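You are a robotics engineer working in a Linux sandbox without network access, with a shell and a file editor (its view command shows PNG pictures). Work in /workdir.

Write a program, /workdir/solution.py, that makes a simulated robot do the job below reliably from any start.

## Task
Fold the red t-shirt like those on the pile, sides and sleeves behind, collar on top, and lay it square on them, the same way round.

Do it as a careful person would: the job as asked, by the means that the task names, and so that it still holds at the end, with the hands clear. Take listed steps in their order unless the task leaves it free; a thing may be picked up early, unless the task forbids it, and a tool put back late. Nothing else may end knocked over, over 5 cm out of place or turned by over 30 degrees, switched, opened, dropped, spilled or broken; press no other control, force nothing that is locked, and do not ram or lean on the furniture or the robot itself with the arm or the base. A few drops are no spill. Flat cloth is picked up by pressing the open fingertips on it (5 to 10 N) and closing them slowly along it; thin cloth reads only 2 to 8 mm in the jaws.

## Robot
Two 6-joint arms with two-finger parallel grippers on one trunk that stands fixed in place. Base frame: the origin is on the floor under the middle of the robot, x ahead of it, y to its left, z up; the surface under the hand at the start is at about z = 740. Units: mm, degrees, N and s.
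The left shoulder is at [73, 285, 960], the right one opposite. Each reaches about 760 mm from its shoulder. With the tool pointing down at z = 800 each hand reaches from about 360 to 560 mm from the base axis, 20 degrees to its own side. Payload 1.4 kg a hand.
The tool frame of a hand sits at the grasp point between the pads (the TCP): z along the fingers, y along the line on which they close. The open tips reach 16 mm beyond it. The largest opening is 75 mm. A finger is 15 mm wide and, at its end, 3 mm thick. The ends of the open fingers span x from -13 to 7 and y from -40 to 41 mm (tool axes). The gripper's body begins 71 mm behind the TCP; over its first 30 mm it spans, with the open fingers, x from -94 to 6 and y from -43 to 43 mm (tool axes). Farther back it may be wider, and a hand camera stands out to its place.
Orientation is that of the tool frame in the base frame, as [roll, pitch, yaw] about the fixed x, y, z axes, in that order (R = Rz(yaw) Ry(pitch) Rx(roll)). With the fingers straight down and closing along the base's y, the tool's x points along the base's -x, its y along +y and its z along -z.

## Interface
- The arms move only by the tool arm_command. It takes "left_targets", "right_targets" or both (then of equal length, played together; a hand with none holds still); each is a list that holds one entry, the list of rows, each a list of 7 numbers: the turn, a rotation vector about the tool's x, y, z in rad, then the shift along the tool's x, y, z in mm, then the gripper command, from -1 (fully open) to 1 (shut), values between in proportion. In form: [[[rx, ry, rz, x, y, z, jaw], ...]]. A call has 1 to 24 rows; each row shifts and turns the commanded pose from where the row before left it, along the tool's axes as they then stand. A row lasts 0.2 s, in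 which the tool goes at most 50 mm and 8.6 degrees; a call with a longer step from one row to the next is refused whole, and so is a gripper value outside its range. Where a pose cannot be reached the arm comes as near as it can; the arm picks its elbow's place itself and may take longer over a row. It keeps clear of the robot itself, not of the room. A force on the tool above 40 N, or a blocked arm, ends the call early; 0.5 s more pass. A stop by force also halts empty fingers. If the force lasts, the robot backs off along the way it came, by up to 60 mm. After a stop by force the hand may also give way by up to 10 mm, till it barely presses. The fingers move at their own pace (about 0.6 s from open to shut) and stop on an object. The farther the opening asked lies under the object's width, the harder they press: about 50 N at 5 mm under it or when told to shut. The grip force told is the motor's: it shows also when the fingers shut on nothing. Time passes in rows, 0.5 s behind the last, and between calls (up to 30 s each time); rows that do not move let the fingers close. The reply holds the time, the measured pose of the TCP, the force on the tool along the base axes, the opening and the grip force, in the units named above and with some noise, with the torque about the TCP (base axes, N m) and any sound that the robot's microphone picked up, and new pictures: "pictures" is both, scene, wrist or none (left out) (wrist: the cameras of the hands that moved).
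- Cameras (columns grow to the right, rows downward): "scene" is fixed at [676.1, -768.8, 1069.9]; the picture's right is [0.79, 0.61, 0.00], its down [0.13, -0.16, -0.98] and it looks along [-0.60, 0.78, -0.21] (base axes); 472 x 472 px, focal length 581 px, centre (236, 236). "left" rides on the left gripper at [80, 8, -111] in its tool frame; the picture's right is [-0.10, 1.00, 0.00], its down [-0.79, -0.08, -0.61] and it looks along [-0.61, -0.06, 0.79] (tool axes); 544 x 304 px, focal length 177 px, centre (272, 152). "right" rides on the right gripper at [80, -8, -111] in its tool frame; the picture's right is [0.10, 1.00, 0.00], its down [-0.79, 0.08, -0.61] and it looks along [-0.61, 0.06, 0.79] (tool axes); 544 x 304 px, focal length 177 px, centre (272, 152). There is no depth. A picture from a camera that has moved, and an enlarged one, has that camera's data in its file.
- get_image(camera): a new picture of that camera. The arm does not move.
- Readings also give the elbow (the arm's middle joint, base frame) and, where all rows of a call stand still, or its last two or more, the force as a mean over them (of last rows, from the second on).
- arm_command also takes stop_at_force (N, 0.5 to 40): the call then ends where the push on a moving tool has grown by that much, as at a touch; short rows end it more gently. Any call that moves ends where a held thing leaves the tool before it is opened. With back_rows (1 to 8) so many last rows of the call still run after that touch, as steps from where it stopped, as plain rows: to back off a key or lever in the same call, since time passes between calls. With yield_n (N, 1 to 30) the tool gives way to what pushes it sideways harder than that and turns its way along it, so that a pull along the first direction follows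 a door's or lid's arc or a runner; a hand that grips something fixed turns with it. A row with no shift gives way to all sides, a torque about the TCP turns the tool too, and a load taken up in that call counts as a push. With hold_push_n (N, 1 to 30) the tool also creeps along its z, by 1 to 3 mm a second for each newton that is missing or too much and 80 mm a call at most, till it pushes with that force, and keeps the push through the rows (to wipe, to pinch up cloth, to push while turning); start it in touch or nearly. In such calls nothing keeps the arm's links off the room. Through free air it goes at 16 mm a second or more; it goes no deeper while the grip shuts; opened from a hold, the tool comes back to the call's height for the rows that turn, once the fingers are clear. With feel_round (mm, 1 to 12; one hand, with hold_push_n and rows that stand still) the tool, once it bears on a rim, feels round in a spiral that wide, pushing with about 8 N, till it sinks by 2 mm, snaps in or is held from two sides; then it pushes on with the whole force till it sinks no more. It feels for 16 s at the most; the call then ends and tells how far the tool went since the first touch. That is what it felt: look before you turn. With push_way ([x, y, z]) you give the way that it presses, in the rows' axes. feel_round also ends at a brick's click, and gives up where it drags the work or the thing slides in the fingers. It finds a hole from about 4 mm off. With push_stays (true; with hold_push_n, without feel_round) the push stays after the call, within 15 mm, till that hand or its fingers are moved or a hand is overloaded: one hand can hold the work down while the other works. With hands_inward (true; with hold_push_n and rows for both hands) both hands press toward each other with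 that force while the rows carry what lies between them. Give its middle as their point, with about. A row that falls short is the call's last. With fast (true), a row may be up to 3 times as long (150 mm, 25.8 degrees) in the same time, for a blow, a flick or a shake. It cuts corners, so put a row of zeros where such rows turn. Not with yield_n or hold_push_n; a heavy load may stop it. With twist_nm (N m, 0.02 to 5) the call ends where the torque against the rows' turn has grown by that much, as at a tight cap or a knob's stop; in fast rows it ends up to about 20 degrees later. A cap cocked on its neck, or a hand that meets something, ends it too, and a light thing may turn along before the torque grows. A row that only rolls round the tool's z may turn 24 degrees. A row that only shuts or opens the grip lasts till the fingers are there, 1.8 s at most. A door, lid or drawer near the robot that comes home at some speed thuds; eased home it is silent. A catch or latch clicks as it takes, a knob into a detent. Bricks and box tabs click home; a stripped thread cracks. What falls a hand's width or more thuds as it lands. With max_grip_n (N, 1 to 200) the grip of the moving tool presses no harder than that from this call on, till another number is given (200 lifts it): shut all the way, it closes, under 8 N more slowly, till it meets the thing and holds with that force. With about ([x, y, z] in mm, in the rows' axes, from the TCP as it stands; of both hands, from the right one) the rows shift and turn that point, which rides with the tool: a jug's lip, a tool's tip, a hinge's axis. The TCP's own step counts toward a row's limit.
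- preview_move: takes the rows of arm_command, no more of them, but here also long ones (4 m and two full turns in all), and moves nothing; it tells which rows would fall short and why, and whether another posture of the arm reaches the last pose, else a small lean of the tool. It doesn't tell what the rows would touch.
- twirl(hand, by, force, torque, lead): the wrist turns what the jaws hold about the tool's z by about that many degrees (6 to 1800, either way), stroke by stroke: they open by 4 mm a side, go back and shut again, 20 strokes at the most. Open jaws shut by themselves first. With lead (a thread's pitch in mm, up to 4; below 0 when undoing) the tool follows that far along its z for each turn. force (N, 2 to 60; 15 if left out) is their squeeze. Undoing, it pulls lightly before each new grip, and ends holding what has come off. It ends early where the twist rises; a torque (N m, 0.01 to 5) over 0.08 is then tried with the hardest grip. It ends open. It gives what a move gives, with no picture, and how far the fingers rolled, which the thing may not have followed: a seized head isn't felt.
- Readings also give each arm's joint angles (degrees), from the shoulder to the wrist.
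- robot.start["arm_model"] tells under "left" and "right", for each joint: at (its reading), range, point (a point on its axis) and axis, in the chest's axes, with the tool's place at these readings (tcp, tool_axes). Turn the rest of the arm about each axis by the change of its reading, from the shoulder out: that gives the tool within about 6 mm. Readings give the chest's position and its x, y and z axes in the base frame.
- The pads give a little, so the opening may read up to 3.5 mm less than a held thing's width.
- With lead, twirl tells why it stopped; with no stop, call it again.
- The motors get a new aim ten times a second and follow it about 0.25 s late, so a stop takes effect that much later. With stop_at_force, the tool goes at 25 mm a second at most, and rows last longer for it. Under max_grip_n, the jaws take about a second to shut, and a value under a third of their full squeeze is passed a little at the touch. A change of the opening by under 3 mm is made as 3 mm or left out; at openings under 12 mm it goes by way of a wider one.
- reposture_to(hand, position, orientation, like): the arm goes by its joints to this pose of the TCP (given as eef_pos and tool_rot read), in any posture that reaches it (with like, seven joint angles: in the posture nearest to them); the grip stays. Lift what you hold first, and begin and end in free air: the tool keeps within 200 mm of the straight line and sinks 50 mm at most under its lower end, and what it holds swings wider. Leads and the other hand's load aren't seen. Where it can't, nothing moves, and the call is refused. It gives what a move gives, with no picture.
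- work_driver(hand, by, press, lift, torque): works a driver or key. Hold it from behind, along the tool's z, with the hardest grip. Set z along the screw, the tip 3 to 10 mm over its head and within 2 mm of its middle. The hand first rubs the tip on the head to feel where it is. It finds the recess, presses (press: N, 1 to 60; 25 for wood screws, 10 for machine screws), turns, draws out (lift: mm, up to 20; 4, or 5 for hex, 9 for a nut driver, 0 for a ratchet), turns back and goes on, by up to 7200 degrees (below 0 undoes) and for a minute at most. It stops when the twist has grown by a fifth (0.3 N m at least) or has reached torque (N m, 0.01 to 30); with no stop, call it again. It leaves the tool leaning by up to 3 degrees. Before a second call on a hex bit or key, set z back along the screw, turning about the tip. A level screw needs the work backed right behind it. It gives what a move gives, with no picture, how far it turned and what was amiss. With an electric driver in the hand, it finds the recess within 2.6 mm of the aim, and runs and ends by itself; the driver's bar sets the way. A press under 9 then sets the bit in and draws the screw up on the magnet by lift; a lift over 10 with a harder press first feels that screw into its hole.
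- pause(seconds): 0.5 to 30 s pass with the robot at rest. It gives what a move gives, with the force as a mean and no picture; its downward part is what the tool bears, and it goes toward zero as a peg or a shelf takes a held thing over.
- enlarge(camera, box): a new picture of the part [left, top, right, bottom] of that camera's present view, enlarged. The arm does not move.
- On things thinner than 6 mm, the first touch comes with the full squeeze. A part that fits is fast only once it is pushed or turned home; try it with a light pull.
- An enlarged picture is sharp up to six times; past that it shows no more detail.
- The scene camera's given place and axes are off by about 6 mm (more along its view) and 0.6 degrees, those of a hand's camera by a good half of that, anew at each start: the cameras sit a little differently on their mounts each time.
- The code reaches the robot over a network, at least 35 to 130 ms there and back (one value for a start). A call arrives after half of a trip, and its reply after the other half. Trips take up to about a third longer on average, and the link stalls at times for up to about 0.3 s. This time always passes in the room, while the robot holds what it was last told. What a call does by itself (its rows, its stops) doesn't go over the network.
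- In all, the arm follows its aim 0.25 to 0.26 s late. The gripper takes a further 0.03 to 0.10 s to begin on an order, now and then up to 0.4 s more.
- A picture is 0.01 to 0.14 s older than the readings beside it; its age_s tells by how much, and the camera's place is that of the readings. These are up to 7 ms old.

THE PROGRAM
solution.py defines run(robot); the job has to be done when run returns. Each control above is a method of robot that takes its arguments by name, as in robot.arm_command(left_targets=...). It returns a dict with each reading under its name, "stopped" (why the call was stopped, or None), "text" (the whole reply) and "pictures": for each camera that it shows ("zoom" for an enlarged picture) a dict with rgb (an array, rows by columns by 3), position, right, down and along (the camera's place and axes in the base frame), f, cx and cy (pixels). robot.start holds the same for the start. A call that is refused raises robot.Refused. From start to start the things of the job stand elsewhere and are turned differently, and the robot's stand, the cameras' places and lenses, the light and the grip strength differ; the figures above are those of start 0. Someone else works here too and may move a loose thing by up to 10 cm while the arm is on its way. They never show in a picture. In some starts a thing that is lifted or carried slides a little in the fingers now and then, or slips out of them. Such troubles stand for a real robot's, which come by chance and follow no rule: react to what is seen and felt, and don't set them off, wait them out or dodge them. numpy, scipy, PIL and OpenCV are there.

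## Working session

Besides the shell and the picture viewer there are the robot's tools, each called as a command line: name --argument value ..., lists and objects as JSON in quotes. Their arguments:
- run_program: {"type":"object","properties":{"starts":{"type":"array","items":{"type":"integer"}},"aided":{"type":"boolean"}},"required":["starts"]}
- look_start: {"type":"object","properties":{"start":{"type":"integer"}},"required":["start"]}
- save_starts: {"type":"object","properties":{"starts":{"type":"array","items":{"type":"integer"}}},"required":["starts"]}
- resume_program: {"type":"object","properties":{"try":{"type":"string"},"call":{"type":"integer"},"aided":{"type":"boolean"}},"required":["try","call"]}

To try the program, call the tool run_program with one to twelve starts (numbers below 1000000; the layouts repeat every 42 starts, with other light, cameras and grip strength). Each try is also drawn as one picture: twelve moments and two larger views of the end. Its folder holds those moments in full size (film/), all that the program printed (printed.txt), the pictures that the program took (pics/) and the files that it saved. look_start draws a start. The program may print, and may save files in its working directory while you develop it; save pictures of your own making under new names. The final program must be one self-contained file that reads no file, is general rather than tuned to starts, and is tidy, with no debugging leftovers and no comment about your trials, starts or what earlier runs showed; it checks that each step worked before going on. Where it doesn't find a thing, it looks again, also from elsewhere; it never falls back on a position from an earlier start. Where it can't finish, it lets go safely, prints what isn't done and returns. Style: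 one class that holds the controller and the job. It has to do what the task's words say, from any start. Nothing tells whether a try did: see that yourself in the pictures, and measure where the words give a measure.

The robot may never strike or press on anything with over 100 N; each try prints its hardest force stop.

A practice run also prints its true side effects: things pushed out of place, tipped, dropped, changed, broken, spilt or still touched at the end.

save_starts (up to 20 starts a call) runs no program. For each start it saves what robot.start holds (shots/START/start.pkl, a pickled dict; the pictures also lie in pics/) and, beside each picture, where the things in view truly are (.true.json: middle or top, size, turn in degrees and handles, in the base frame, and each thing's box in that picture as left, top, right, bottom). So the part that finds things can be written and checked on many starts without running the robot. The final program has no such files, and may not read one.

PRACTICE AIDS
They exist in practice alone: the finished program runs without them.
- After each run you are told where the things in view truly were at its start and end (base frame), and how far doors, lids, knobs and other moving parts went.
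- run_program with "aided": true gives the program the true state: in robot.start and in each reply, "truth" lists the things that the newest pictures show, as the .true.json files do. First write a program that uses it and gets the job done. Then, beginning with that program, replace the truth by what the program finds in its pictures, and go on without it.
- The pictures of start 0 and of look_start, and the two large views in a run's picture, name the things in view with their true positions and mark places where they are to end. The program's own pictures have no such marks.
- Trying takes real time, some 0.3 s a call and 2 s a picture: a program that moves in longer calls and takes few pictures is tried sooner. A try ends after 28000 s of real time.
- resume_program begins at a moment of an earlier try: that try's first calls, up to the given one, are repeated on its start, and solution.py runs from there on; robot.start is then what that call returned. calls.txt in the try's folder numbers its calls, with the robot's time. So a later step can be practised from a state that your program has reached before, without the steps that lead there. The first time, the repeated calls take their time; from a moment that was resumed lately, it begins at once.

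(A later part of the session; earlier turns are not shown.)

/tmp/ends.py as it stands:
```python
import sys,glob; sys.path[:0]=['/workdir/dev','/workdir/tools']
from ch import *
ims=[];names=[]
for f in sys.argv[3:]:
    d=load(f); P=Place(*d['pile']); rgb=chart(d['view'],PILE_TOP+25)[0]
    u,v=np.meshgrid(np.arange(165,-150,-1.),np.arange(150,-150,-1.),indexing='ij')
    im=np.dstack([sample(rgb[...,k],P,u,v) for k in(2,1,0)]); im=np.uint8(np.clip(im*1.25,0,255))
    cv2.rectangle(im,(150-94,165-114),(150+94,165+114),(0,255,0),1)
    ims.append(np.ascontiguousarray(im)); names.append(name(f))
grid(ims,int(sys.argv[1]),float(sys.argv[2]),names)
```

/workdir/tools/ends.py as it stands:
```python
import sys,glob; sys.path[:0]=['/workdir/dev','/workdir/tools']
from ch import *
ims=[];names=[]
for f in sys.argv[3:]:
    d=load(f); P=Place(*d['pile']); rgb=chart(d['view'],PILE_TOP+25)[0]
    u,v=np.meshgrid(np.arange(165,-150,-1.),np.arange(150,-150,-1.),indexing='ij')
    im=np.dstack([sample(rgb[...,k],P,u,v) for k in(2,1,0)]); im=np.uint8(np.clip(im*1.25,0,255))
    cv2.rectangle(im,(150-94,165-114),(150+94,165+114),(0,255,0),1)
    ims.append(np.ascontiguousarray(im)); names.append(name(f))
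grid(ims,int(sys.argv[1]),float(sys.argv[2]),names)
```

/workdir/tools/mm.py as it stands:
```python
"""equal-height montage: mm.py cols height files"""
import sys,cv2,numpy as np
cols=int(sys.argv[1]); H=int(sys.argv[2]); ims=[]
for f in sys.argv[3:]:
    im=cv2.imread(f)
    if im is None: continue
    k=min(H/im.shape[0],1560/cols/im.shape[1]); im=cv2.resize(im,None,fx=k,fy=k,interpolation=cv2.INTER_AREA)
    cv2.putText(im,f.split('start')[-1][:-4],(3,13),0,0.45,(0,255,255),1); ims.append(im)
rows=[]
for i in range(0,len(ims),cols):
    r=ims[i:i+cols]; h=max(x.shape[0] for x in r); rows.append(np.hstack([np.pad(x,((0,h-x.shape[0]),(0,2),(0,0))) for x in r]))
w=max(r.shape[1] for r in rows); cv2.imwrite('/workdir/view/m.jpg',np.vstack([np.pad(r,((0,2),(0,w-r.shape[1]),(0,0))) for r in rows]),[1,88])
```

```bash
cd /workdir; grep -n -B1 -A12 "def lay_on_pile\|def halve\|def lay_strip" dev/core18.py dev/core22.py | cut -c1-240 | head -80; cat dev/exp22.py dev/exp23.py dev/exp24.py | cut -c1-260
```

```text
dev/core18.py-924-
dev/core18.py:925:    def lay_on_pile(self, neck):
dev/core18.py-926-        """Hang the strip over the pile, lay its lower half toward the robot and its upper half back over that."""
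dev/core18.py-927-        pile, top = self.pile, self.pile.middle[2]
dev/core18.py-928-        drop, end = LENGTH + 7 - GRIP_TO, PILE_HALF[0] - 7 - GRIP_TO
dev/core18.py-929-        self.take_top(neck, GRIP_ACROSS, GRIP_FROM, GRIP_TO)
dev/core18.py-930-        self.carry((neck, 85, TABLE + 130, 0), (neck._replace(angle=neck.angle - 6), 100, TABLE + drop + 86, 0), step=36)
dev/core18.py-931-        self.carry((pile, -28, top + drop + 48, 0), gently=True)
dev/core18.py-932-        self.carry((pile, -38, top + drop - 8, 0), (pile, -138, top + drop - 148, 0), step=30)
dev/core18.py-933-        self.carry((pile, -42, top + drop - 228, 0), (pile, end, top + 32, 3), step=30)
dev/core18.py-934-        self.let_go({hand: (GRIP_TO + 8) * heading(pile.angle) for hand in SIDE}, 30.0, 0)
dev/core18.py-935-
dev/core18.py-936-    def inspect(self):
dev/core18.py-937-        """Look whether the shirt lies square on the pile."""
--
dev/core22.py-985-
dev/core22.py:986:    def lay_on_pile(self, neck):
dev/core22.py-987-        """Hang the strip over the pile, lay its lower half toward the robot and its upper half back over that."""
dev/core22.py-988-        self.lift_strip(neck)
dev/core22.py-989-        self.hang_straight()
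dev/core22.py-990-        self.lay_lower_half()
dev/core22.py-991-        self.lay_upper_half()
dev/core22.py-992-
dev/core22.py-993-    def inspect(self):
dev/core22.py-994-        """Look whether the shirt lies square on the pile."""
dev/core22.py-995-        self.rest("right")
dev/core22.py-996-        view = self.look("left", area(self.pile.middle, 160, 150, PILE_TOP + 10))
dev/core22.py-997-        self.rest("left")
dev/core22.py-998-        return view
import sys; sys.path.insert(0,'/workdir/dev')
from lab import *
#      unpinch hem  touch1 touch2 grip      end stroke rise
PLAN={157:(1,0,70,90,(68,8,60),42,90,0),158:(1,78,110,90,(68,8,60),42,90,0),159:(2,0,90,75,(68,8,60),42,90,-6),
      160:(1,78,90,75,(70,6,52),50,85,-6),161:(1,0,70,105,(70,6,52),50,85,0),162:(2,72,110,90,(68,8,60),42,90,-6),
      163:(1,0,110,90,(68,8,60),42,105,-6),164:(1,72,70,90,(70,6,52),50,100,0),165:(2,0,90,90,(70,6,52),50,85,-6),
      166:(1,78,90,105,(68,8,60),42,90,-6),167:(2,78,70,75,(68,8,60),42,105,0),168:(1,0,110,75,(68,8,60),42,90,0)}
class Exp(Lab):
    def job(s):
        s.plan=PLAN[s.no]; s.say(s.plan); s.U,HH,T1,T2,G,end,stroke,rise=s.plan; core.GRIP_ACROSS,core.GRIP_FROM,core.GRIP_TO=map(float,G); D=core.DROP=LENGTH+7-G[2]
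        s.pile=s.find_pile(s.calibrate()+vec(50,0,0)); s.rest('left'); home=s.find_basket(BASKET_ZONE); basket=s.move_basket(home,ASIDE)
        s.take_from_basket(basket); s.catch_low_tip(); neck,patch=s.flatten(s.spread())
        for side in (-1,1):
            if HH: s.fold_hem(neck,side,HH)
            s.fold_side(neck,side,*(sleeve_spot(patch,neck,side) or (105,175)))
        neck=s.draw_near(s.find_strip(neck,420)); s.lift_strip(neck); P=s.pile; top=P.middle[2]+D
        for i,t in enumerate((T1,T2)):
            if i: s.carry((P,-95,top-105),(P,-10,top-35),(P,100,top+25))
            s.hang_straight(); s.lay_lower_half(t); s.note()
            if not s.dry: s.snap('right'); s.scene(np.r_[area(P.middle,140,130,760),area(P.middle,140,130,950)])
        s.lay_upper_half(end,stroke,rise); s.inspect(); s.pat(); s.inspect()
    def find_strip(s,near,length):
        patch,_=s.survey(near,(-30,420),(-130,150)); neck,m=core.fit_edge(patch,top_edge(66,66),near); r,l=side_edges(patch,neck,[40,60,80]); mid=(l-r)/2
        return Place(spot(neck,0,mid.mean(),TABLE),neck.angle)
    def smooth_pleats(s,goal):
        if s.U==1: return super().smooth_pleats(goal)
        s.travel({h:[(level(s.pose(h)[0],TABLE+3+4*SIDE[h]),s.pose(h)[1])] for h in SIDE},10); s.say('down',[(s.pose(h)[0][2].round(),s.state[h+'_contact_force']) for h in SIDE])
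        rows={}
        for h in SIDE:
            d=(-22*heading(goal.angle)/6)@s.pose(h)[1]; dn=-6*UP@s.pose(h)[1]; rows[h]=[[0,0,0,*dn,1.]]+[[0,0,0,*d,1-2*o/WIDEST] for o in np.linspace(10,60,6)]; s.jaw[h]=60.
        s.send({h:np.array(r,float).tolist() for h,r in rows.items()}); s.say('opened',[(s.pose(h)[0][2].round(),s.state[h+'_contact_force']) for h in SIDE]); s.lift(*SIDE)
    def flatten(s,neck):
        patch,up=s.survey(neck,(-30,220),(-220,220)); neck,m=core.fit_edge(patch,top_edge(110,238),neck); goal=s.place_for_shirt(264,20,268)
        if m>1.1: raise Setback('shoulders')
        for i in range(2):
            s.shake_out(neck,goal); patch,_=s.survey(goal,(-30,420),(-230,230)); neck,m=core.fit_edge(patch,body_outline(),goal); k=core.fit_edge(patch,top_edge(66,66),neck,15,6)[1]; s.say('collar %.2f'%k)
            if m<1.5 and k<.5 or i: return neck,patch
            s.U=1
    def pat(s):
        s.tag='pat'; pile=s.pile; s.jaw['right']=70.; z=pile.middle[2]; way=[]
        for u,v in((20,0),(-35,0),(-88,-35),(-88,35)):
            way+=[(spot(pile,u,v,z+h),tool(pile.angle,0)) for h in(70,12,70)]
        s.swing({'right':s.solve('right',way[0][0]+50*UP,way[0][1])}); s.travel({'right':way},30)
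run=quiet(Exp)
import sys; sys.path.insert(0,'/workdir/dev')
from lab import *
#      half rise order                      regrip stroke
PLAN={169:(93,2,'C15 S0 D45 C15',40),170:(96,-6,'S0 D45 C15 S0',20),171:(93,-6,'D45 C15 S0 D45',40),
      172:(96,2,'C15 D45 S0 C15',55),173:(93,2,'S0 C15 D45 S0',40),174:(96,-6,'D45 S0 C15 D45',20),
      175:(93,-6,'C15 T15 S0 C15',40),176:(96,2,'S0 T15 C15 S0',55),177:(93,2,'D45 T15 C15 D45',20),
      178:(96,-6,'C15 S0 T15 C15',40),179:(93,-6,'S0 C15 T15 S0',55),180:(93,-6,'C15 D45 T15 C15',40)}
class Exp(Lab):
    def job(s):
        s.plan=PLAN[s.no]; s.say(s.plan); half,s.sleeve_rise,order,stroke=s.plan; core.STRIP_HALF=float(half); order=order.split()
        s.pile=s.find_pile(s.calibrate()+vec(50,0,0)); s.rest('left'); home=s.find_basket(BASKET_ZONE); basket=s.move_basket(home,ASIDE)
        s.take_from_basket(basket); s.catch_low_tip(); neck,patch=s.flatten(s.spread())
        for side in (-1,1): s.fold_side(neck,side,*(sleeve_spot(patch,neck,side) or (105,175)))
        neck=s.draw_near(s.find_strip(neck,420)); s.lift_strip(neck); P=s.pile
        for i,o in enumerate(order[:3]):
            if i: s.carry(P,(10,130),(0,300))
            s.land(o)
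        s.release(); s.inspect(); s.tag='again'; s.N=P
        s.take_top(Place(level(P.middle,PILE_TOP+6),P.angle),GRIP_ACROSS,44.,96.,1.); s.carry(P,(40,130),(10,300)); s.land(order[3]); s.release(stroke); s.pat(); s.inspect()
    def land(s,o):
        P=s.pile; g=dict(s.grips); s.tag='lower'
        if o[0]=='T': s.grips={h:(v,turn(UP,-22*SIDE[h])@a) for h,(v,a) in g.items()}
        s.lay_lower_half(int(o[1:]),o[0].replace('T','C')); s.grips=g; s.say(o); s.note()
        if not s.dry: s.snap('right')
        s.lay_upper_half(); s.note(); T=s.things.get('shirt')
        if not s.dry: s.say(o,'box',s.local(P,np.array(T['corners'])+s.off),T['top_z']); s.snap('right'); s.scene(area(P.middle,150,150,790))
    def call(s,name,**a):
        r=super().call(name,**a)
        if name=='pause' and s.tag=='lower' and not s.dry: s.snap('right'); s.say('hanging'); s.note()
        return r
    def find_strip(s,near,length):
        patch,_=s.survey(near,(-30,length),(-130,150)); neck,m=core.fit_edge(patch,top_edge(66,66),near); r,l=side_edges(patch,neck,[40,60,80]); mid=(l-r)/2
        return Place(spot(neck,0,mid.mean(),TABLE),neck.angle)
    def flatten(s,neck):
        patch,up=s.survey(neck,(-30,220),(-220,220)); neck,m=core.fit_edge(patch,top_edge(110,238),neck); goal=s.place_for_shirt(264,20,268)
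        if m>1.1: raise Setback('shoulders')
        for i in range(2):
            s.shake_out(neck,goal); patch,_=s.survey(goal,(-30,420),(-230,230)); neck,m=core.fit_edge(patch,body_outline(),goal); k=core.fit_edge(patch,top_edge(66,66),neck,15,6)[1]; s.say('collar %.2f'%k)
            if m<1.5 and k<.55 or i: return neck,patch
run=quiet(Exp)
import sys; sys.path.insert(0,'/workdir/dev')
from lab import *
PLAN=dict(zip((189,184,221,218,182,215,190,203,198,219,216,183),'zPab zWbc zPca zWac zPbaW zWcbP aWbc bPca cWab aPcbW bWacP cPba'.split()))
PATH={'z':((67,70,0),(77,20,0),(68,14,0)),'a':((67,70,0),(77,20,0),(68,14,0)),'b':((92,95,22),(138,25,-15),(68,16,0)),'c':((80,85,0),(112,22,0),(68,15,0))}
class Exp(Lab):
    def job(s):
        s.plan=PLAN[s.no]; s.say(s.plan); s.first=True
        s.pile=s.find_pile(s.calibrate()+vec(50,0,0)); s.rest('left'); home=s.find_basket(BASKET_ZONE); basket=s.move_basket(home,ASIDE)
        s.take_from_basket(basket); s.catch_low_tip(); neck=s.spread(); s.tag='first'
        patch,up=s.survey(neck,(-30,220),(-220,220)); neck,m=core.fit_edge(patch,top_edge(110,238),neck); goal=s.place_for_shirt(264,20,268)
        if m>1.1: raise Setback('shoulders')
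        todo=list(s.plan); extra=1
        while todo:
            k=s.kind=todo.pop(0)
            if k in 'PW': near=s.pull(neck,k); s.tag='flat'
            else: s.shake_out(neck,goal); near=goal
            patch,_=s.survey(near,(-30,420),(-230,230)); neck,m=core.fit_edge(patch,body_outline(),near); c=core.fit_edge(patch,top_edge(66,66),neck,15,6)[1]; s.say('collar %.2f'%c,'KIND',k,[sleeve_spot(patch,neck,d) for d in(-1,1)])
            if (m>1.5 or c>.4) and k not in 'PW' and extra and (not todo or todo[0] not in 'PW'): todo.insert(0,'PW'[s.no%2]); extra=0
        for side in (-1,1): s.fold_side(neck,side,*(sleeve_spot(patch,neck,side) or (105,175)))
        neck=s.draw_near(s.find_strip(neck,420)); s.lift_strip(neck); s.lay_lower_half(); s.note(); s.lay_upper_half(); s.release(); s.inspect()
    def pull(s,neck,k):
        s.tag='pull'; tip=spot(neck,365,0,TABLE+6); shift=62*heading(neck.angle-22); h='right'; pose=(tip,s.squarely(h,tip+shift,bearing(h,tip))[1]); s.say('lean %.0f'%np.degrees(np.arccos(-pose[1][2,2])))
        if k=='P':
            s.pinch_firmly({h:pose},-heading(neck.angle),34.); s.travel({h:[(level(tip+shift,TABLE+14),s.pose(h)[1])]},15); s.slide_open([h],np.zeros(3))
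        else:
            s.jaw[h]=70.; s.swing({h:s.solve(h,tip+60*UP,pose[1])}); near=(tip+12*UP,pose[1]); s.travel({h:[near]}); s.settle({h:near}); p0,axes=s.pose(h)
            way=unit(-UP-.5*level(axes[:,2],0)); steps=np.array([0*shift]*5+[shift/8]*8+[0*shift])@axes
            s.call('arm_command',hold_push_n=5.,push_way=(way@axes).tolist(),right_targets=[np.c_[0*steps,steps,np.full(len(steps),1-140/WIDEST)].tolist()])
            s.say('wiped',s.local(Place(p0,neck.angle),s.pose(h)[0]),s.state['right_contact_force']); s.travel({h:[(s.pose(h)[0]+70*UP-20*level(axes[:,2],0),axes)]},25)
        return Place(neck.middle+.7*shift,neck.angle-2)
    def slide_open(s,hands,shift):
        rows={}
        for h in hands:
            tip,axes=s.pose(h); down=(TABLE-3+4*SIDE[h]-tip[2])/3*UP; steps=np.array([down]*3+[0*down]+[shift/6]*6)@axes
            rows[h]=np.c_[0*steps,steps,1-2*np.interp(range(10),[3,9],[0,60])/WIDEST].tolist(); s.jaw[h]=60.
        s.send(rows); s.say('opened',[(int(s.pose(h)[0][2]),s.state[h+'_contact_force']) for h in hands])
        s.travel({h:[(s.pose(h)[0]+80*UP,s.pose(h)[1])] for h in hands},25)
    def carry3(s,place,*st,**pace):
        s.travel({h:[(spot(place,u,SIDE[h]*v+dv,place.middle[2]+z),turn(UP,place.angle)@a) for u,z,dv in st] for h,(v,a) in s.grips.items()},**pace); s.check_hold(*SIDE)
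    def shots(s,goal):
        if s.first and not s.dry: s.tag='land'; s.snap('left'); s.snap('right'); s.scene(region(goal,(-30,120),(-240,240),780)); s.tag='shake'
    def shake_out(s,neck,goal):
        k=s.kind; tips={h:spot(neck,60,d*132,TABLE+10+2*d) for h,d in SIDE.items()}; b=bearing('left',tips['left'])
        spots={'left':s.squarely('left',tips['left'],b,38 if k in 'ab' else 30),'right':s.squarely('right',tips['right'],neck.angle-65,-14)}
        s.pinch_firmly(spots,heading(neck.angle),46.)
        s.grips={h:(136.,turn(UP,-neck.angle)@a) for h,(_,a) in spots.items()}; s.grips['left']=(136.,tool(b-neck.angle,20 if k in 'ab' else 30))
        s.carry(neck,(105,130),(190,400),step=36); s.carry(goal,(414,372),gently=True); w=PATH[k]
        s.carry3(goal,(408,322,0),(215,172+(w[0][1]-70)*.6,w[0][2]/2),w[0],step=33); s.shots(goal)
        s.carry3(goal,*w[1:],step=18); s.shots(goal); s.first=False
        if k=='z':
            for h in SIDE: s.press(h,4.0,np.interp(range(11),[3,9],[0,60]),-22*heading(goal.angle))
            s.travel({h:[(s.pose(h)[0]+75*UP,s.pose(h)[1])] for h in SIDE},25)
        else: s.slide_open(SIDE,-22*heading(goal.angle))
    def find_strip(s,near,length):
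        patch,_=s.survey(near,(-30,length),(-130,150)); neck,m=core.fit_edge(patch,top_edge(66,66),near); r,l=side_edges(patch,neck,[40,60,80]); mid=(l-r)/2
        return Place(spot(neck,0,mid.mean(),TABLE),neck.angle)
run=quiet(Exp)
```

```bash
cd /workdir; nproc; free -g | head -2; F=""; for r in runs/022_* runs/023_* runs/024_*; do F="$F $(ls $r/*_end.pkl 2>/dev/null| head -1)"; done; python3 tools/ends.py 8 0.65 $F; for r in runs/01[5-8]_* runs/02[234]_*; do echo -n "$(basename $r | sed 's/_start/:/') $(grep -m1 -oE "caught.{0,45}" $r/log.txt | cut -c7-) | "; done
```

```text
2
               total        used        free      shared  buff/cache   available
Mem:               3           0           3           0           0           3
015:108  3.0 [25.7  2.9  0.7] span 393.572154706201 | 015:109  2.9 [20.2 -0.1 -8.9] span 398.2542322179104 | 015:110  | 015:111  2.6 [ 17.9   3.7 -17.1] span 402.72276977106 | 015:112  2.9 [18.9  0.8 -5.1] span 399.2798847395737 | 015:113  2.3 [ 23.3   3.8 -17.7] span 396.48555351933 | 015:114  1.9 [ 4.4 -9.   6.2] span 406.2091789086786 | 015:115  2.1 [ 16.2   2.6 -21.4] span 396.62868863683 | 015:116  2.4 [ 25.2   0.8 -18.8] span 393.76313996747 | 015:117  3.1 [ 24.3   2.5 -12.9] span 389.93759645047 | 015:118  2.6 [25.2  3.   0.3] span 390.10502062738675 | 015:119  2.2 [ 11.1   1.3 -18.9] span 400.18780694206 | 016:120  [ 24.   1. -18.] span 399 | 016:121  [ 28.   3. -18.] span 398 | 016:122  | 016:123  [ 23.   1. -26.] span 403 | 016:124  [ 24.  -1. -20.] span 408 | 016:125  [ 17.   4. -29.] span 395 | 016:127  [ 25.   3. -21.] span 398 | 016:128  [26.  4. -2.] span 400 | 016:129  [ 24.   1. -28.] span 403 | 016:130  [ 31.   5. -14.] span 390 | 016:131  [ 26.   1. -23.] span 396 | 016:132  [ 27.  -2. -26.] span 395 | 017:133  [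 25.   3. -14.] span 399 | 017:134  [  18. -122.  -44.] span 401 | 017:135  [  21. -123.  -26.] span 405 | 017:136  [ 24.   4. -15.] span 398 | 017:137  [20.  1. -6.] span 401 | 017:138  [23.  0. -2.] span 397 | 017:139  [ 25.   4. -26.] span 394 | 017:140  [19. 45.  3.] span 395 | 017:141  [22. -0. -3.] span 400 | 017:142  [19.  3. -8.] span 403 | 017:143  [26. 29. 12.] span 384 | 017:144  [28.  3. -3.] span 394 | 018:145  [ 24.   3. -15.] span 404 | 018:146  [ 22.   9. -10.] span 400 | 018:147  [21.  5. -7.] span 398 | 018:148  [19.  2. -8.] span 400 | 018:149  [ 27.   3. -21.] span 395 | 018:150  [ 22.   4. -18.] span 400 | 018:151  [ 23.  -1. -19.] span 402 | 018:152  [ 19.  -0. -30.] span 403 | 018:153  [19. -0. -0.] span 398 | 018:154  [ 22.   3. -40.] span 397 | 018:155  [ 25.   6. -22.] span 402 | 018:156  [20.  0. -8.] span 396 | 022:157  [25.  3.  1.] span 391 | 022:158  [ 25.   2. -29.] span 404 | 022:159  [ 22.   6. -13.] span 401 | 022:160  [  18. -116.  -16.] span 404 | 022:161  [22.  3. -0.] span 397 | 022:162  [24.  1.  3.] span 398 | 022:163  [22.  3. -2.] span 388 | 022:164  [23.  1. -5.] span 399 | 022:165  [19.  4. -7.] span 391 | 022:166  [19.  1.  0.] span 402 | 022:167  [ 21.   7. -19.] span 409 | 022:168  [ 26.   4. -21.] span 397 | 023:169  [ 25.   5. -10.] span 399 | 023:170  [ 17.   3. -31.] span 399 | 023:171  [ 21.  -3. -36.] span 408 | 023:172  [ 22.   4. -20.] span 403 | 023:173  [21.  2.  2.] span 401 | 023:174  [21.  3. -6.] span 396 | 023:175  [26.  4. -4.] span 396 | 023:176  [ 20.   2. -36.] span 398 | 023:177  [ 23.   2. -21.] span 397 | 023:178  [24.  3. -5.] span 405 | 023:179  [ 24.   1. -11.] span 399 | 023:180  [23.  6. -1.] span 396 | 024:182  [ 22.   4. -26.] span 403 | 024:183  [20.  2. -4.] span 404 | 024:184  [21.  4. -8.] span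 405 | 024:189  [19. -0. -7.] span 393 | 024:190  [10.  1. -7.] span 406 | 024:198  [ 26.   0. -28.] span 396 | 024:203  [ 16.  48. -17.] span 408 | 024:215  [ 28.   3. -27.] span 394 | 024:216  [ 23.   1. -26.] span 403 | 024:218  [20.  0. -4.] span 398 | 024:219  [ 23.   5. -16.] span 404 | 024:221  [20. -0. -3.] span 402 | 
```

View /workdir/view/m.jpg

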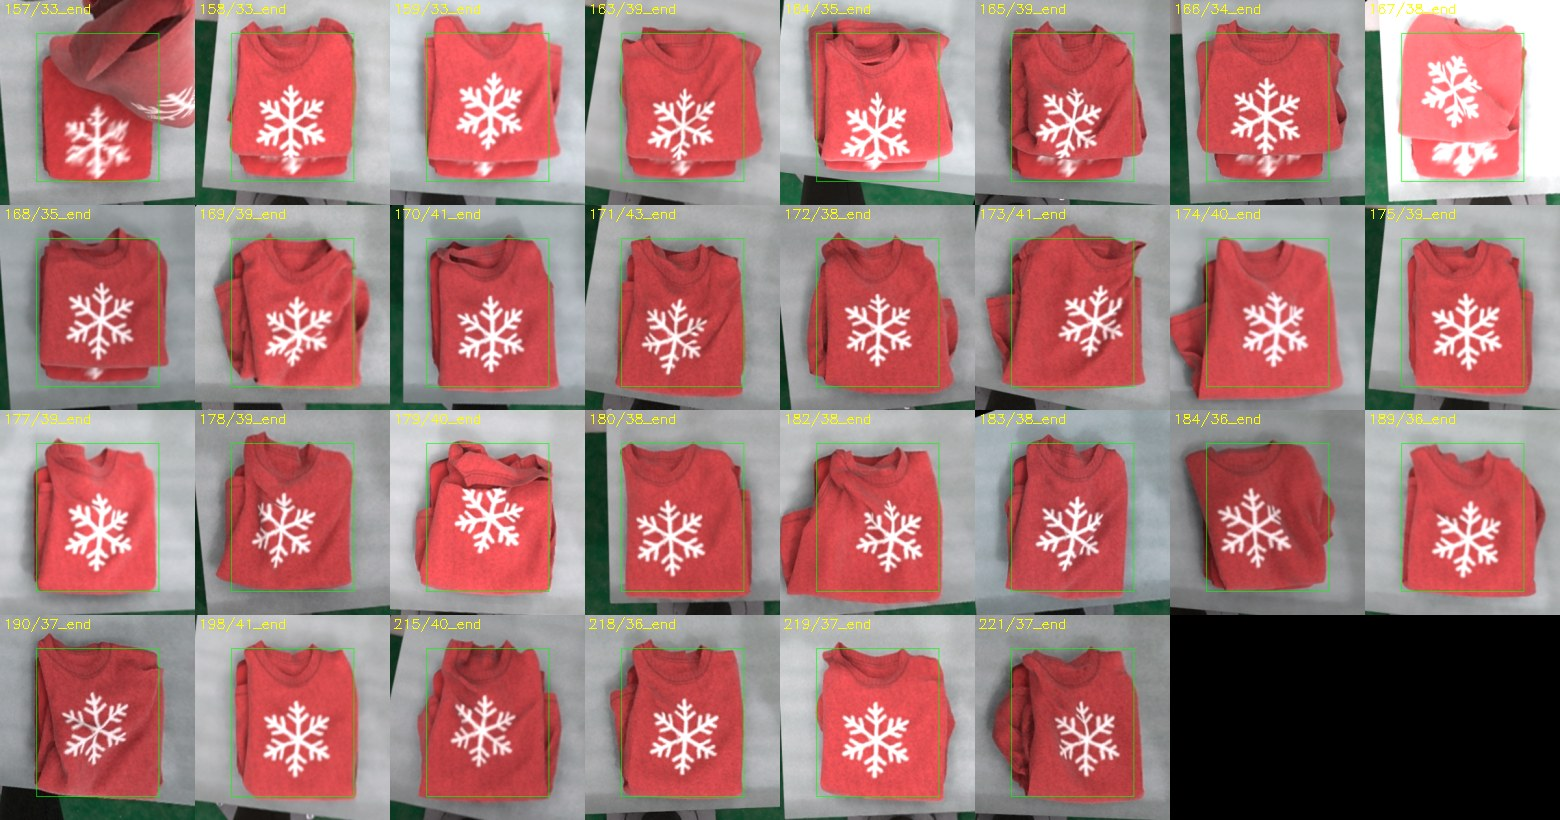

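```bash
cd /workdir; python3 - <<'E'
import glob,re,ast
for r in sorted(glob.glob('runs/027_start*')):
    print(r[-3:],open(r+'/log.txt').read().split('PLAN')[1].split('\n')[0])
    for l in open(r+'/log.txt'):
        if 'HANG' in l or 'LAND' in l:
            a=[ast.literal_eval(x) for x in re.findall(r'\[\[.*?\]\]',l)]
            w=l.split(); print('   ',w[2],w[3] if 'HANG' in l else '   ','hands',a[0],'hem',a[1][0],a[1][1],'slv',a[1][2],a[1][3])
        if 'LAND' in l: break
E
```

```text
233  87.0 T47
    HANG T25 hands [[25, 68, 401], [26, -71, 399]] hem [86, 76, 48] [82, -34, 38] slv [56, 30, 365] [69, -13, 364]
    HANG L47 hands [[23, 68, 402], [25, -63, 399]] hem [83, 54, 49] [67, -2, 40] slv [44, 29, 366] [53, -17, 367]
    HANG T62 hands [[26, 67, 397], [27, -67, 398]] hem [100, 73, 50] [96, -42, 45] slv [60, 29, 367] [68, -18, 368]
    HANG T47 hands [[25, 67, 399], [25, -67, 401]] hem [96, 71, 50] [87, -40, 44] slv [56, 28, 366] [64, -18, 366]
    LAND     hands [[-146, 64, 194], [-146, -64, 193]] hem [66, 71, 10] [67, -35, 12] slv [-118, 30, 142] [-104, -14, 136]
234  90.0 T47
    HANG T25 hands [[26, 67, 400], [24, -70, 401]] hem [91, 17, 67] [80, -66, 42] slv [34, 10, 351] [57, 36, 391]
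    HANG L47 hands [[23, 71, 398], [24, -65, 400]] hem [75, -1, 68] [93, -33, 43] slv [18, 17, 349] [52, 37, 381]
    HANG T62 hands [[26, 67, 397], [28, -66, 398]] hem [101, 20, 70] [103, -62, 52] slv [41, 14, 350] [59, 36, 387]
    HANG T47 hands [[25, 67, 401], [25, -66, 400]] hem [94, 18, 72] [92, -61, 49] slv [37, 14, 351] [56, 35, 390]
    LAND     hands [[-142, 66, 191], [-145, -63, 194]] hem [45, 6, 17] [54, -73, 21] slv [-134, 16, 134] [-109, 40, 169]
235  87.0 T47
    HANG T25 hands [[27, 67, 399], [26, -70, 401]] hem [92, 63, 38] [78, -35, 29] slv [85, -18, 316] [80, 30, 340]
    HANG L47 hands [[23, 70, 398], [26, -65, 398]] hem [83, 54, 40] [73, -6, 31] slv [82, 0, 325] [71, 31, 345]
    HANG T62 hands [[25, 67, 401], [25, -66, 399]] hem [96, 63, 46] [93, -42, 37] slv [92, -8, 333] [81, 32, 353]
    HANG T47 hands [[26, 67, 399], [25, -67, 401]] hem [93, 63, 42] [86, -43, 35] slv [87, -16, 323] [79, 32, 346]
    LAND     hands [[-142, 62, 195], [-145, -64, 192]] hem [69, 58, 7] [60, -41, 13] slv [-92, -25, 97] [-96, 17, 129]
236  93.0 T47
    HANG T25 hands [[25, 65, 399], [24, -69, 397]] hem [101, 78, 50] [76, -4, 43] slv [51, 40, 372] [70, -12, 378]
    HANG L47 hands [[23, 70, 401], [25, -65, 400]] hem [100, 41, 54] [58, 22, 50] slv [42, 39, 378] [57, -12, 396]
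    HANG T62 hands [[26, 67, 398], [27, -67, 397]] hem [115, 55, 61] [81, -2, 52] slv [52, 38, 383] [63, -14, 400]
    HANG T47 hands [[25, 67, 401], [26, -66, 402]] hem [112, 60, 62] [76, -3, 52] slv [51, 39, 383] [65, -13, 399]
    LAND     hands [[-143, 61, 192], [-145, -65, 194]] hem [56, 104, 7] [54, -24, 15] slv [-116, 37, 163] [-101, -17, 169]
237  90.0 L47
    HANG T25 hands [[22, 66, 400], [27, -67, 404]] hem [108, 85, 55] [96, -5, 59] slv [82, -3, 375] [59, 74, 378]
    HANG T47 hands [[24, 67, 398], [25, -66, 398]] hem [117, 81, 59] [94, 8, 60] slv [80, -3, 388] [65, 72, 382]
    HANG T62 hands [[24, 67, 403], [25, -67, 399]] hem [116, 85, 66] [93, 13, 67] slv [72, -18, 394] [65, 72, 388]
    HANG L47 hands [[26, 69, 398], [24, -68, 399]] hem [116, 68, 51] [63, 32, 57] slv [66, -24, 378] [66, 68, 373]
    LAND     hands [[-142, 64, 193], [-145, -63, 194]] hem [73, 105, 5] [53, 23, 23] slv [-107, -28, 146] [-90, 54, 156]
238  93.0 L47
    HANG T25 hands [[22, 68, 399], [28, -68, 400]] hem [74, 27, 41] [79, -43, 40] slv [69, 33, 365] [70, 101, 351]
    HANG T47 hands [[26, 69, 397], [25, -65, 399]] hem [83, 30, 45] [88, -39, 45] slv [70, 31, 372] [83, 95, 357]
    HANG T62 hands [[24, 67, 399], [26, -66, 399]] hem [83, 30, 48] [96, -38, 51] slv [68, 31, 378] [81, 93, 359]
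    HANG L47 hands [[24, 67, 401], [24, -68, 400]] hem [63, 12, 44] [67, -14, 44] slv [59, 30, 374] [77, 87, 350]
    LAND     hands [[-139, 64, 192], [-146, -65, 193]] hem [61, 25, 17] [60, -32, 15] slv [-104, 23, 145] [-84, 79, 124]
239  87.0 T62
    HANG T25 hands [[23, 65, 400], [25, -70, 400]] hem [68, 30, 44] [91, -55, 42] slv [83, 14, 353] [58, 72, 357]
    HANG T47 hands [[25, 67, 398], [26, -67, 398]] hem [78, 32, 46] [100, -56, 45] slv [84, 12, 359] [65, 71, 361]
    HANG L47 hands [[23, 68, 401], [24, -68, 402]] hem [66, 13, 47] [91, -26, 47] slv [70, 7, 359] [58, 65, 359]
    HANG T62 hands [[26, 66, 398], [25, -66, 397]] hem [82, 32, 48] [107, -60, 50] slv [84, 7, 365] [68, 69, 364]
    LAND     hands [[-141, 64, 194], [-141, -64, 193]] hem [65, 35, 20] [58, -79, 13] slv [-89, 5, 148] [-102, 64, 152]
240  90.0 T62
    HANG T25 hands [[27, 66, 398], [26, -68, 401]] hem [68, 52, 42] [80, -52, 34] slv [62, 25, 334] [69, -2, 348]
    HANG T47 hands [[25, 69, 400], [26, -67, 399]] hem [75, 46, 49] [87, -48, 37] slv [64, 27, 341] [71, -1, 357]
    HANG L47 hands [[23, 67, 399], [24, -67, 401]] hem [64, 28, 47] [80, -32, 38] slv [50, 21, 341] [51, -8, 354]
    HANG T62 hands [[27, 66, 398], [26, -67, 398]] hem [77, 43, 48] [97, -51, 43] slv [71, 25, 340] [73, -7, 359]
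    LAND     hands [[-142, 64, 196], [-142, -65, 193]] hem [60, 45, 17] [69, -49, 31] slv [-105, 26, 126] [-101, -9, 136]
263  93.0 T47
    HANG T25 hands [[25, 67, 401], [26, -71, 399]] hem [90, 3, 48] [96, -75, 40] slv [80, 4, 350] [50, 64, 362]
    HANG L47 hands [[24, 69, 398], [25, -65, 399]] hem [69, -9, 46] [104, -39, 43] slv [59, 15, 351] [48, 59, 361]
    HANG T62 hands [[25, 66, 397], [27, -66, 400]] hem [91, 0, 51] [114, -67, 56] slv [74, 13, 362] [59, 60, 367]
    HANG T47 hands [[26, 67, 399], [27, -67, 400]] hem [86, 5, 49] [107, -70, 48] slv [78, 10, 358] [57, 61, 366]
    LAND     hands [[-141, 62, 194], [-148, -64, 194]] hem [57, 11, 19] [48, -111, -37] slv [-96, 9, 139] [-112, 62, 153]
268  90.0 T47
    HANG T25 hands [[28, 66, 401], [24, -71, 400]] hem [74, -25, 38] [87, -60, 48] slv [68, 23, 364] [55, 88, 345]
    HANG L47 hands [[23, 68, 397], [26, -64, 399]] hem [61, -35, 40] [85, -23, 51] slv [53, 28, 369] [59, 84, 351]
    HANG T62 hands [[25, 67, 398], [26, -67, 398]] hem [80, -30, 43] [107, -58, 61] slv [64, 25, 378] [64, 87, 359]
    HANG T47 hands [[24, 68, 402], [25, -67, 401]] hem [71, -27, 43] [98, -58, 57] slv [66, 26, 375] [59, 90, 357]
    LAND     hands [[-145, 62, 193], [-145, -65, 194]] hem [57, -12, 20] [68, -74, 11] slv [-104, 18, 151] [-99, 76, 127]
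273  87.0 L47
    HANG T25 hands [[27, 65, 405], [21, -68, 399]] hem [83, 20, 61] [79, -58, 39] slv [71, 28, 352] [73, 75, 364]
    HANG T47 hands [[24, 69, 400], [26, -64, 399]] hem [86, 23, 59] [93, -59, 45] slv [71, 35, 358] [78, 76, 372]
    HANG T62 hands [[25, 67, 397], [25, -65, 400]] hem [94, 23, 59] [98, -68, 50] slv [71, 33, 361] [77, 66, 376]
    HANG L47 hands [[25, 66, 400], [25, -68, 401]] hem [73, 9, 60] [86, -38, 45] slv [63, 29, 360] [76, 61, 369]
    LAND     hands [[-144, 64, 193], [-142, -69, 191]] hem [40, 17, 20] [49, -51, 13] slv [-91, 8, 128] [-85, 55, 138]
274  93.0 T62
```

```bash
cd /workdir; F=""; for s in 233 234 235 236 237 238 239 240 263 268 273; do F="$F $(ls runs/027_start$s/*_lower_scene.png | head -1)"; done; python3 tools/mm.py 6 420 $F
```

```text
(no output)
```

View /workdir/view/m.jpg

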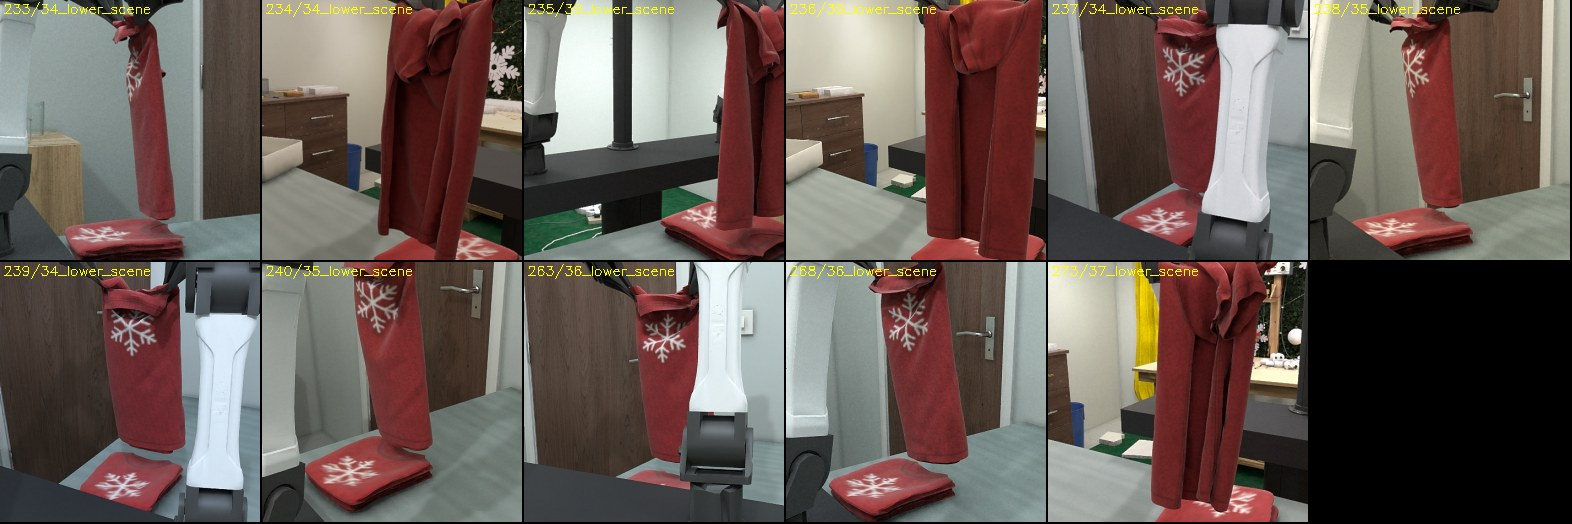

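```bash
cd /workdir; grep -n -A32 "def hang_straight" dev/core22.py | cut -c1-200; grep -n -B1 -A22 "def hem_offset\|def hem_middle\|def hanging_hem" dev/core22.py | head -50; grep -h -i -E "hem |straight|tilt" runs/022_start16[3-8]/log.txt | head -20; F=""; for s in 233 234 235 236 237 238 239 240 263 268 273; do F="$F $(ls runs/027_start$s/*_lower.png | head -4 | tail -1)"; done; python3 tools/mm.py 3 290 $F
```

```text
956:    def hang_straight(self):
957-        """Hold the strip beyond the pile and tilt its top edge till the hem hangs right under it."""
958-        z, (v, axes) = TABLE + 24, self.grips["right"]
959-        self.grips["right"] = v, turn([1, 0, 0], 13) @ axes
960-        self.carry((self.pile, 150, TABLE + DROP + 70), gently=True)
961-        for _ in range(4):
962-            self.carry((self.pile, 172, z + DROP), gently=True)
963-            self.call("pause", seconds=1.0)
964-            offset = self.hem_offset(z)
965-            if abs(offset) < 6:
966-                break
967-            self.skew = np.clip(self.skew + offset * GRIP_ACROSS / DROP, -16, 16)
968-        self.grips["right"] = v, axes
969-
970-    def lay_lower_half(self, touch=90):
971-        pile, top = self.pile, self.pile.middle[2] + DROP
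972-        self.carry((pile, 165, top + 20), (pile, touch + 10, top + 18), gently=True)
973-        self.carry((pile, touch - 12, top - 4), (pile, touch - 70, top - 24, 4), (pile, touch - 130, top - 62, 8),
974-                   (pile, touch - 190, top - 115, 12), (pile, -148, top - 160, 16), step=28)
975-
976-    def lay_upper_half(self, end=42, stroke=90, rise=0):
977-        pile, top = self.pile, self.pile.middle[2]
978-        self.carry((pile, -140, top + 168), (pile, -55, top + 140, -25), (pile, end - 27, top + 85, -60),
979-                   (pile, end + 4, top + 48, -80), (pile, end, top + 30, -90), step=28)
980-        self.let_go({hand: stroke * heading(pile.angle) for hand in SIDE}, 30.0, rise)
981-
982-    def lift_strip(self, neck):
983-        self.take_top(neck, GRIP_ACROSS, GRIP_FROM, GRIP_TO, 1.0)
984-        self.carry((neck, 85, TABLE + 130), (neck._replace(angle=neck.angle - 6), 150, TABLE + DROP + 80), step=36)
985-
986-    def lay_on_pile(self, neck):
987-        """Hang the strip over the pile, lay its lower half toward the robot and its upper half back over that."""
988-        self.lift_strip(neck)
942-
943:    def hem_offset(self, z):
944-        """How far to the left of the pile's middle line the hem hangs, beyond the pile and so high."""
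945-        view = self.snap("right")
946-        rgb, seen = chart(view, z)
947-        u, v = np.arange(PILE_HALF[0] + 20, 300), np.arange(-170.0, 171)
948-        red = sample(is_red(rgb) & seen, self.pile, u[:, None], v) > 0.5
949-        wide = np.flatnonzero(red.sum(1) > 30)
950-        if len(wide) < 40:
951-            raise Setback("the hem of the hanging strip is not to be seen")
952-        rows, eye = wide[15:35], (view.eye - self.pile.middle) @ turn(UP, self.pile.angle)
953-        middle = np.median([(v[row][0] + v[row][-1]) / 2 for row in red[rows]])
954-        return eye[1] + (middle - eye[1]) * (u[wide[10]] - eye[0]) / (u[rows].mean() - eye[0])
955-
956-    def hang_straight(self):
957-        """Hold the strip beyond the pile and tilt its top edge till the hem hangs right under it."""
958-        z, (v, axes) = TABLE + 24, self.grips["right"]
959-        self.grips["right"] = v, turn([1, 0, 0], 13) @ axes
960-        self.carry((self.pile, 150, TABLE + DROP + 70), gently=True)
961-        for _ in range(4):
962-            self.carry((self.pile, 172, z + DROP), gently=True)
963-            self.call("pause", seconds=1.0)
964-            offset = self.hem_offset(z)
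965-            if abs(offset) < 6:
279 straight skew 0.0 offset -42 [[245, 91, -10], [224, -97, -19]]
282 straight skew -8.0 offset -38 [[250, 86, -12], [223, -101, -30]]
285 straight skew -15.3 offset -27 [[246, 77, -4], [221, -98, -36]]
287 straight skew -16.0 offset -21 [[243, 70, 3], [218, -101, -37]]
299 straight skew -16.0 offset -36 [[233, 28, -1], [207, -109, -38]]
302 straight skew -16.0 offset -37 [[243, 28, -3], [207, -109, -38]]
305 straight skew -16.0 offset -35 [[241, 26, -4], [207, -109, -38]]
308 straight skew -16.0 offset -35 [[237, 25, -4], [207, -109, -38]]
210 hem pinch r [346, -123, 20] slide [ -2.  -4. -11.] r 575 t 4.6 3.0 50.7
236 hem pinch r [346, 124, 20] slide [ -1.  -1. -13.] r 502 t 4.4 3.4 51.2
325 straight skew 0.0 offset 7 [[241, 89, -17], [219, -92, -37]]
328 straight skew 1.4 offset 1 [[244, 85, -24], [219, -92, -38]]
340 straight skew 1.4 offset -4 [[240, 89, -22], [232, -87, -37]]
291 straight skew 0.0 offset -32 [[206, -8, -5], [229, -84, -17]]
294 straight skew -6.2 offset -27 [[207, -6, -6], [231, -76, -26]]
297 straight skew -11.4 offset -23 [[203, -2, 1], [225, -65, -32]]
300 straight skew -15.8 offset -21 [[203, -2, 6], [224, -61, -30]]
312 straight skew -16.0 offset -23 [[196, -1, 11], [218, -77, -36]]
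315 straight skew -16.0 offset -29 [[197, -5, 4], [216, -76, -38]]
317 straight skew -16.0 offset -23 [[199, 2, 8], [216, -76, -38]]
```

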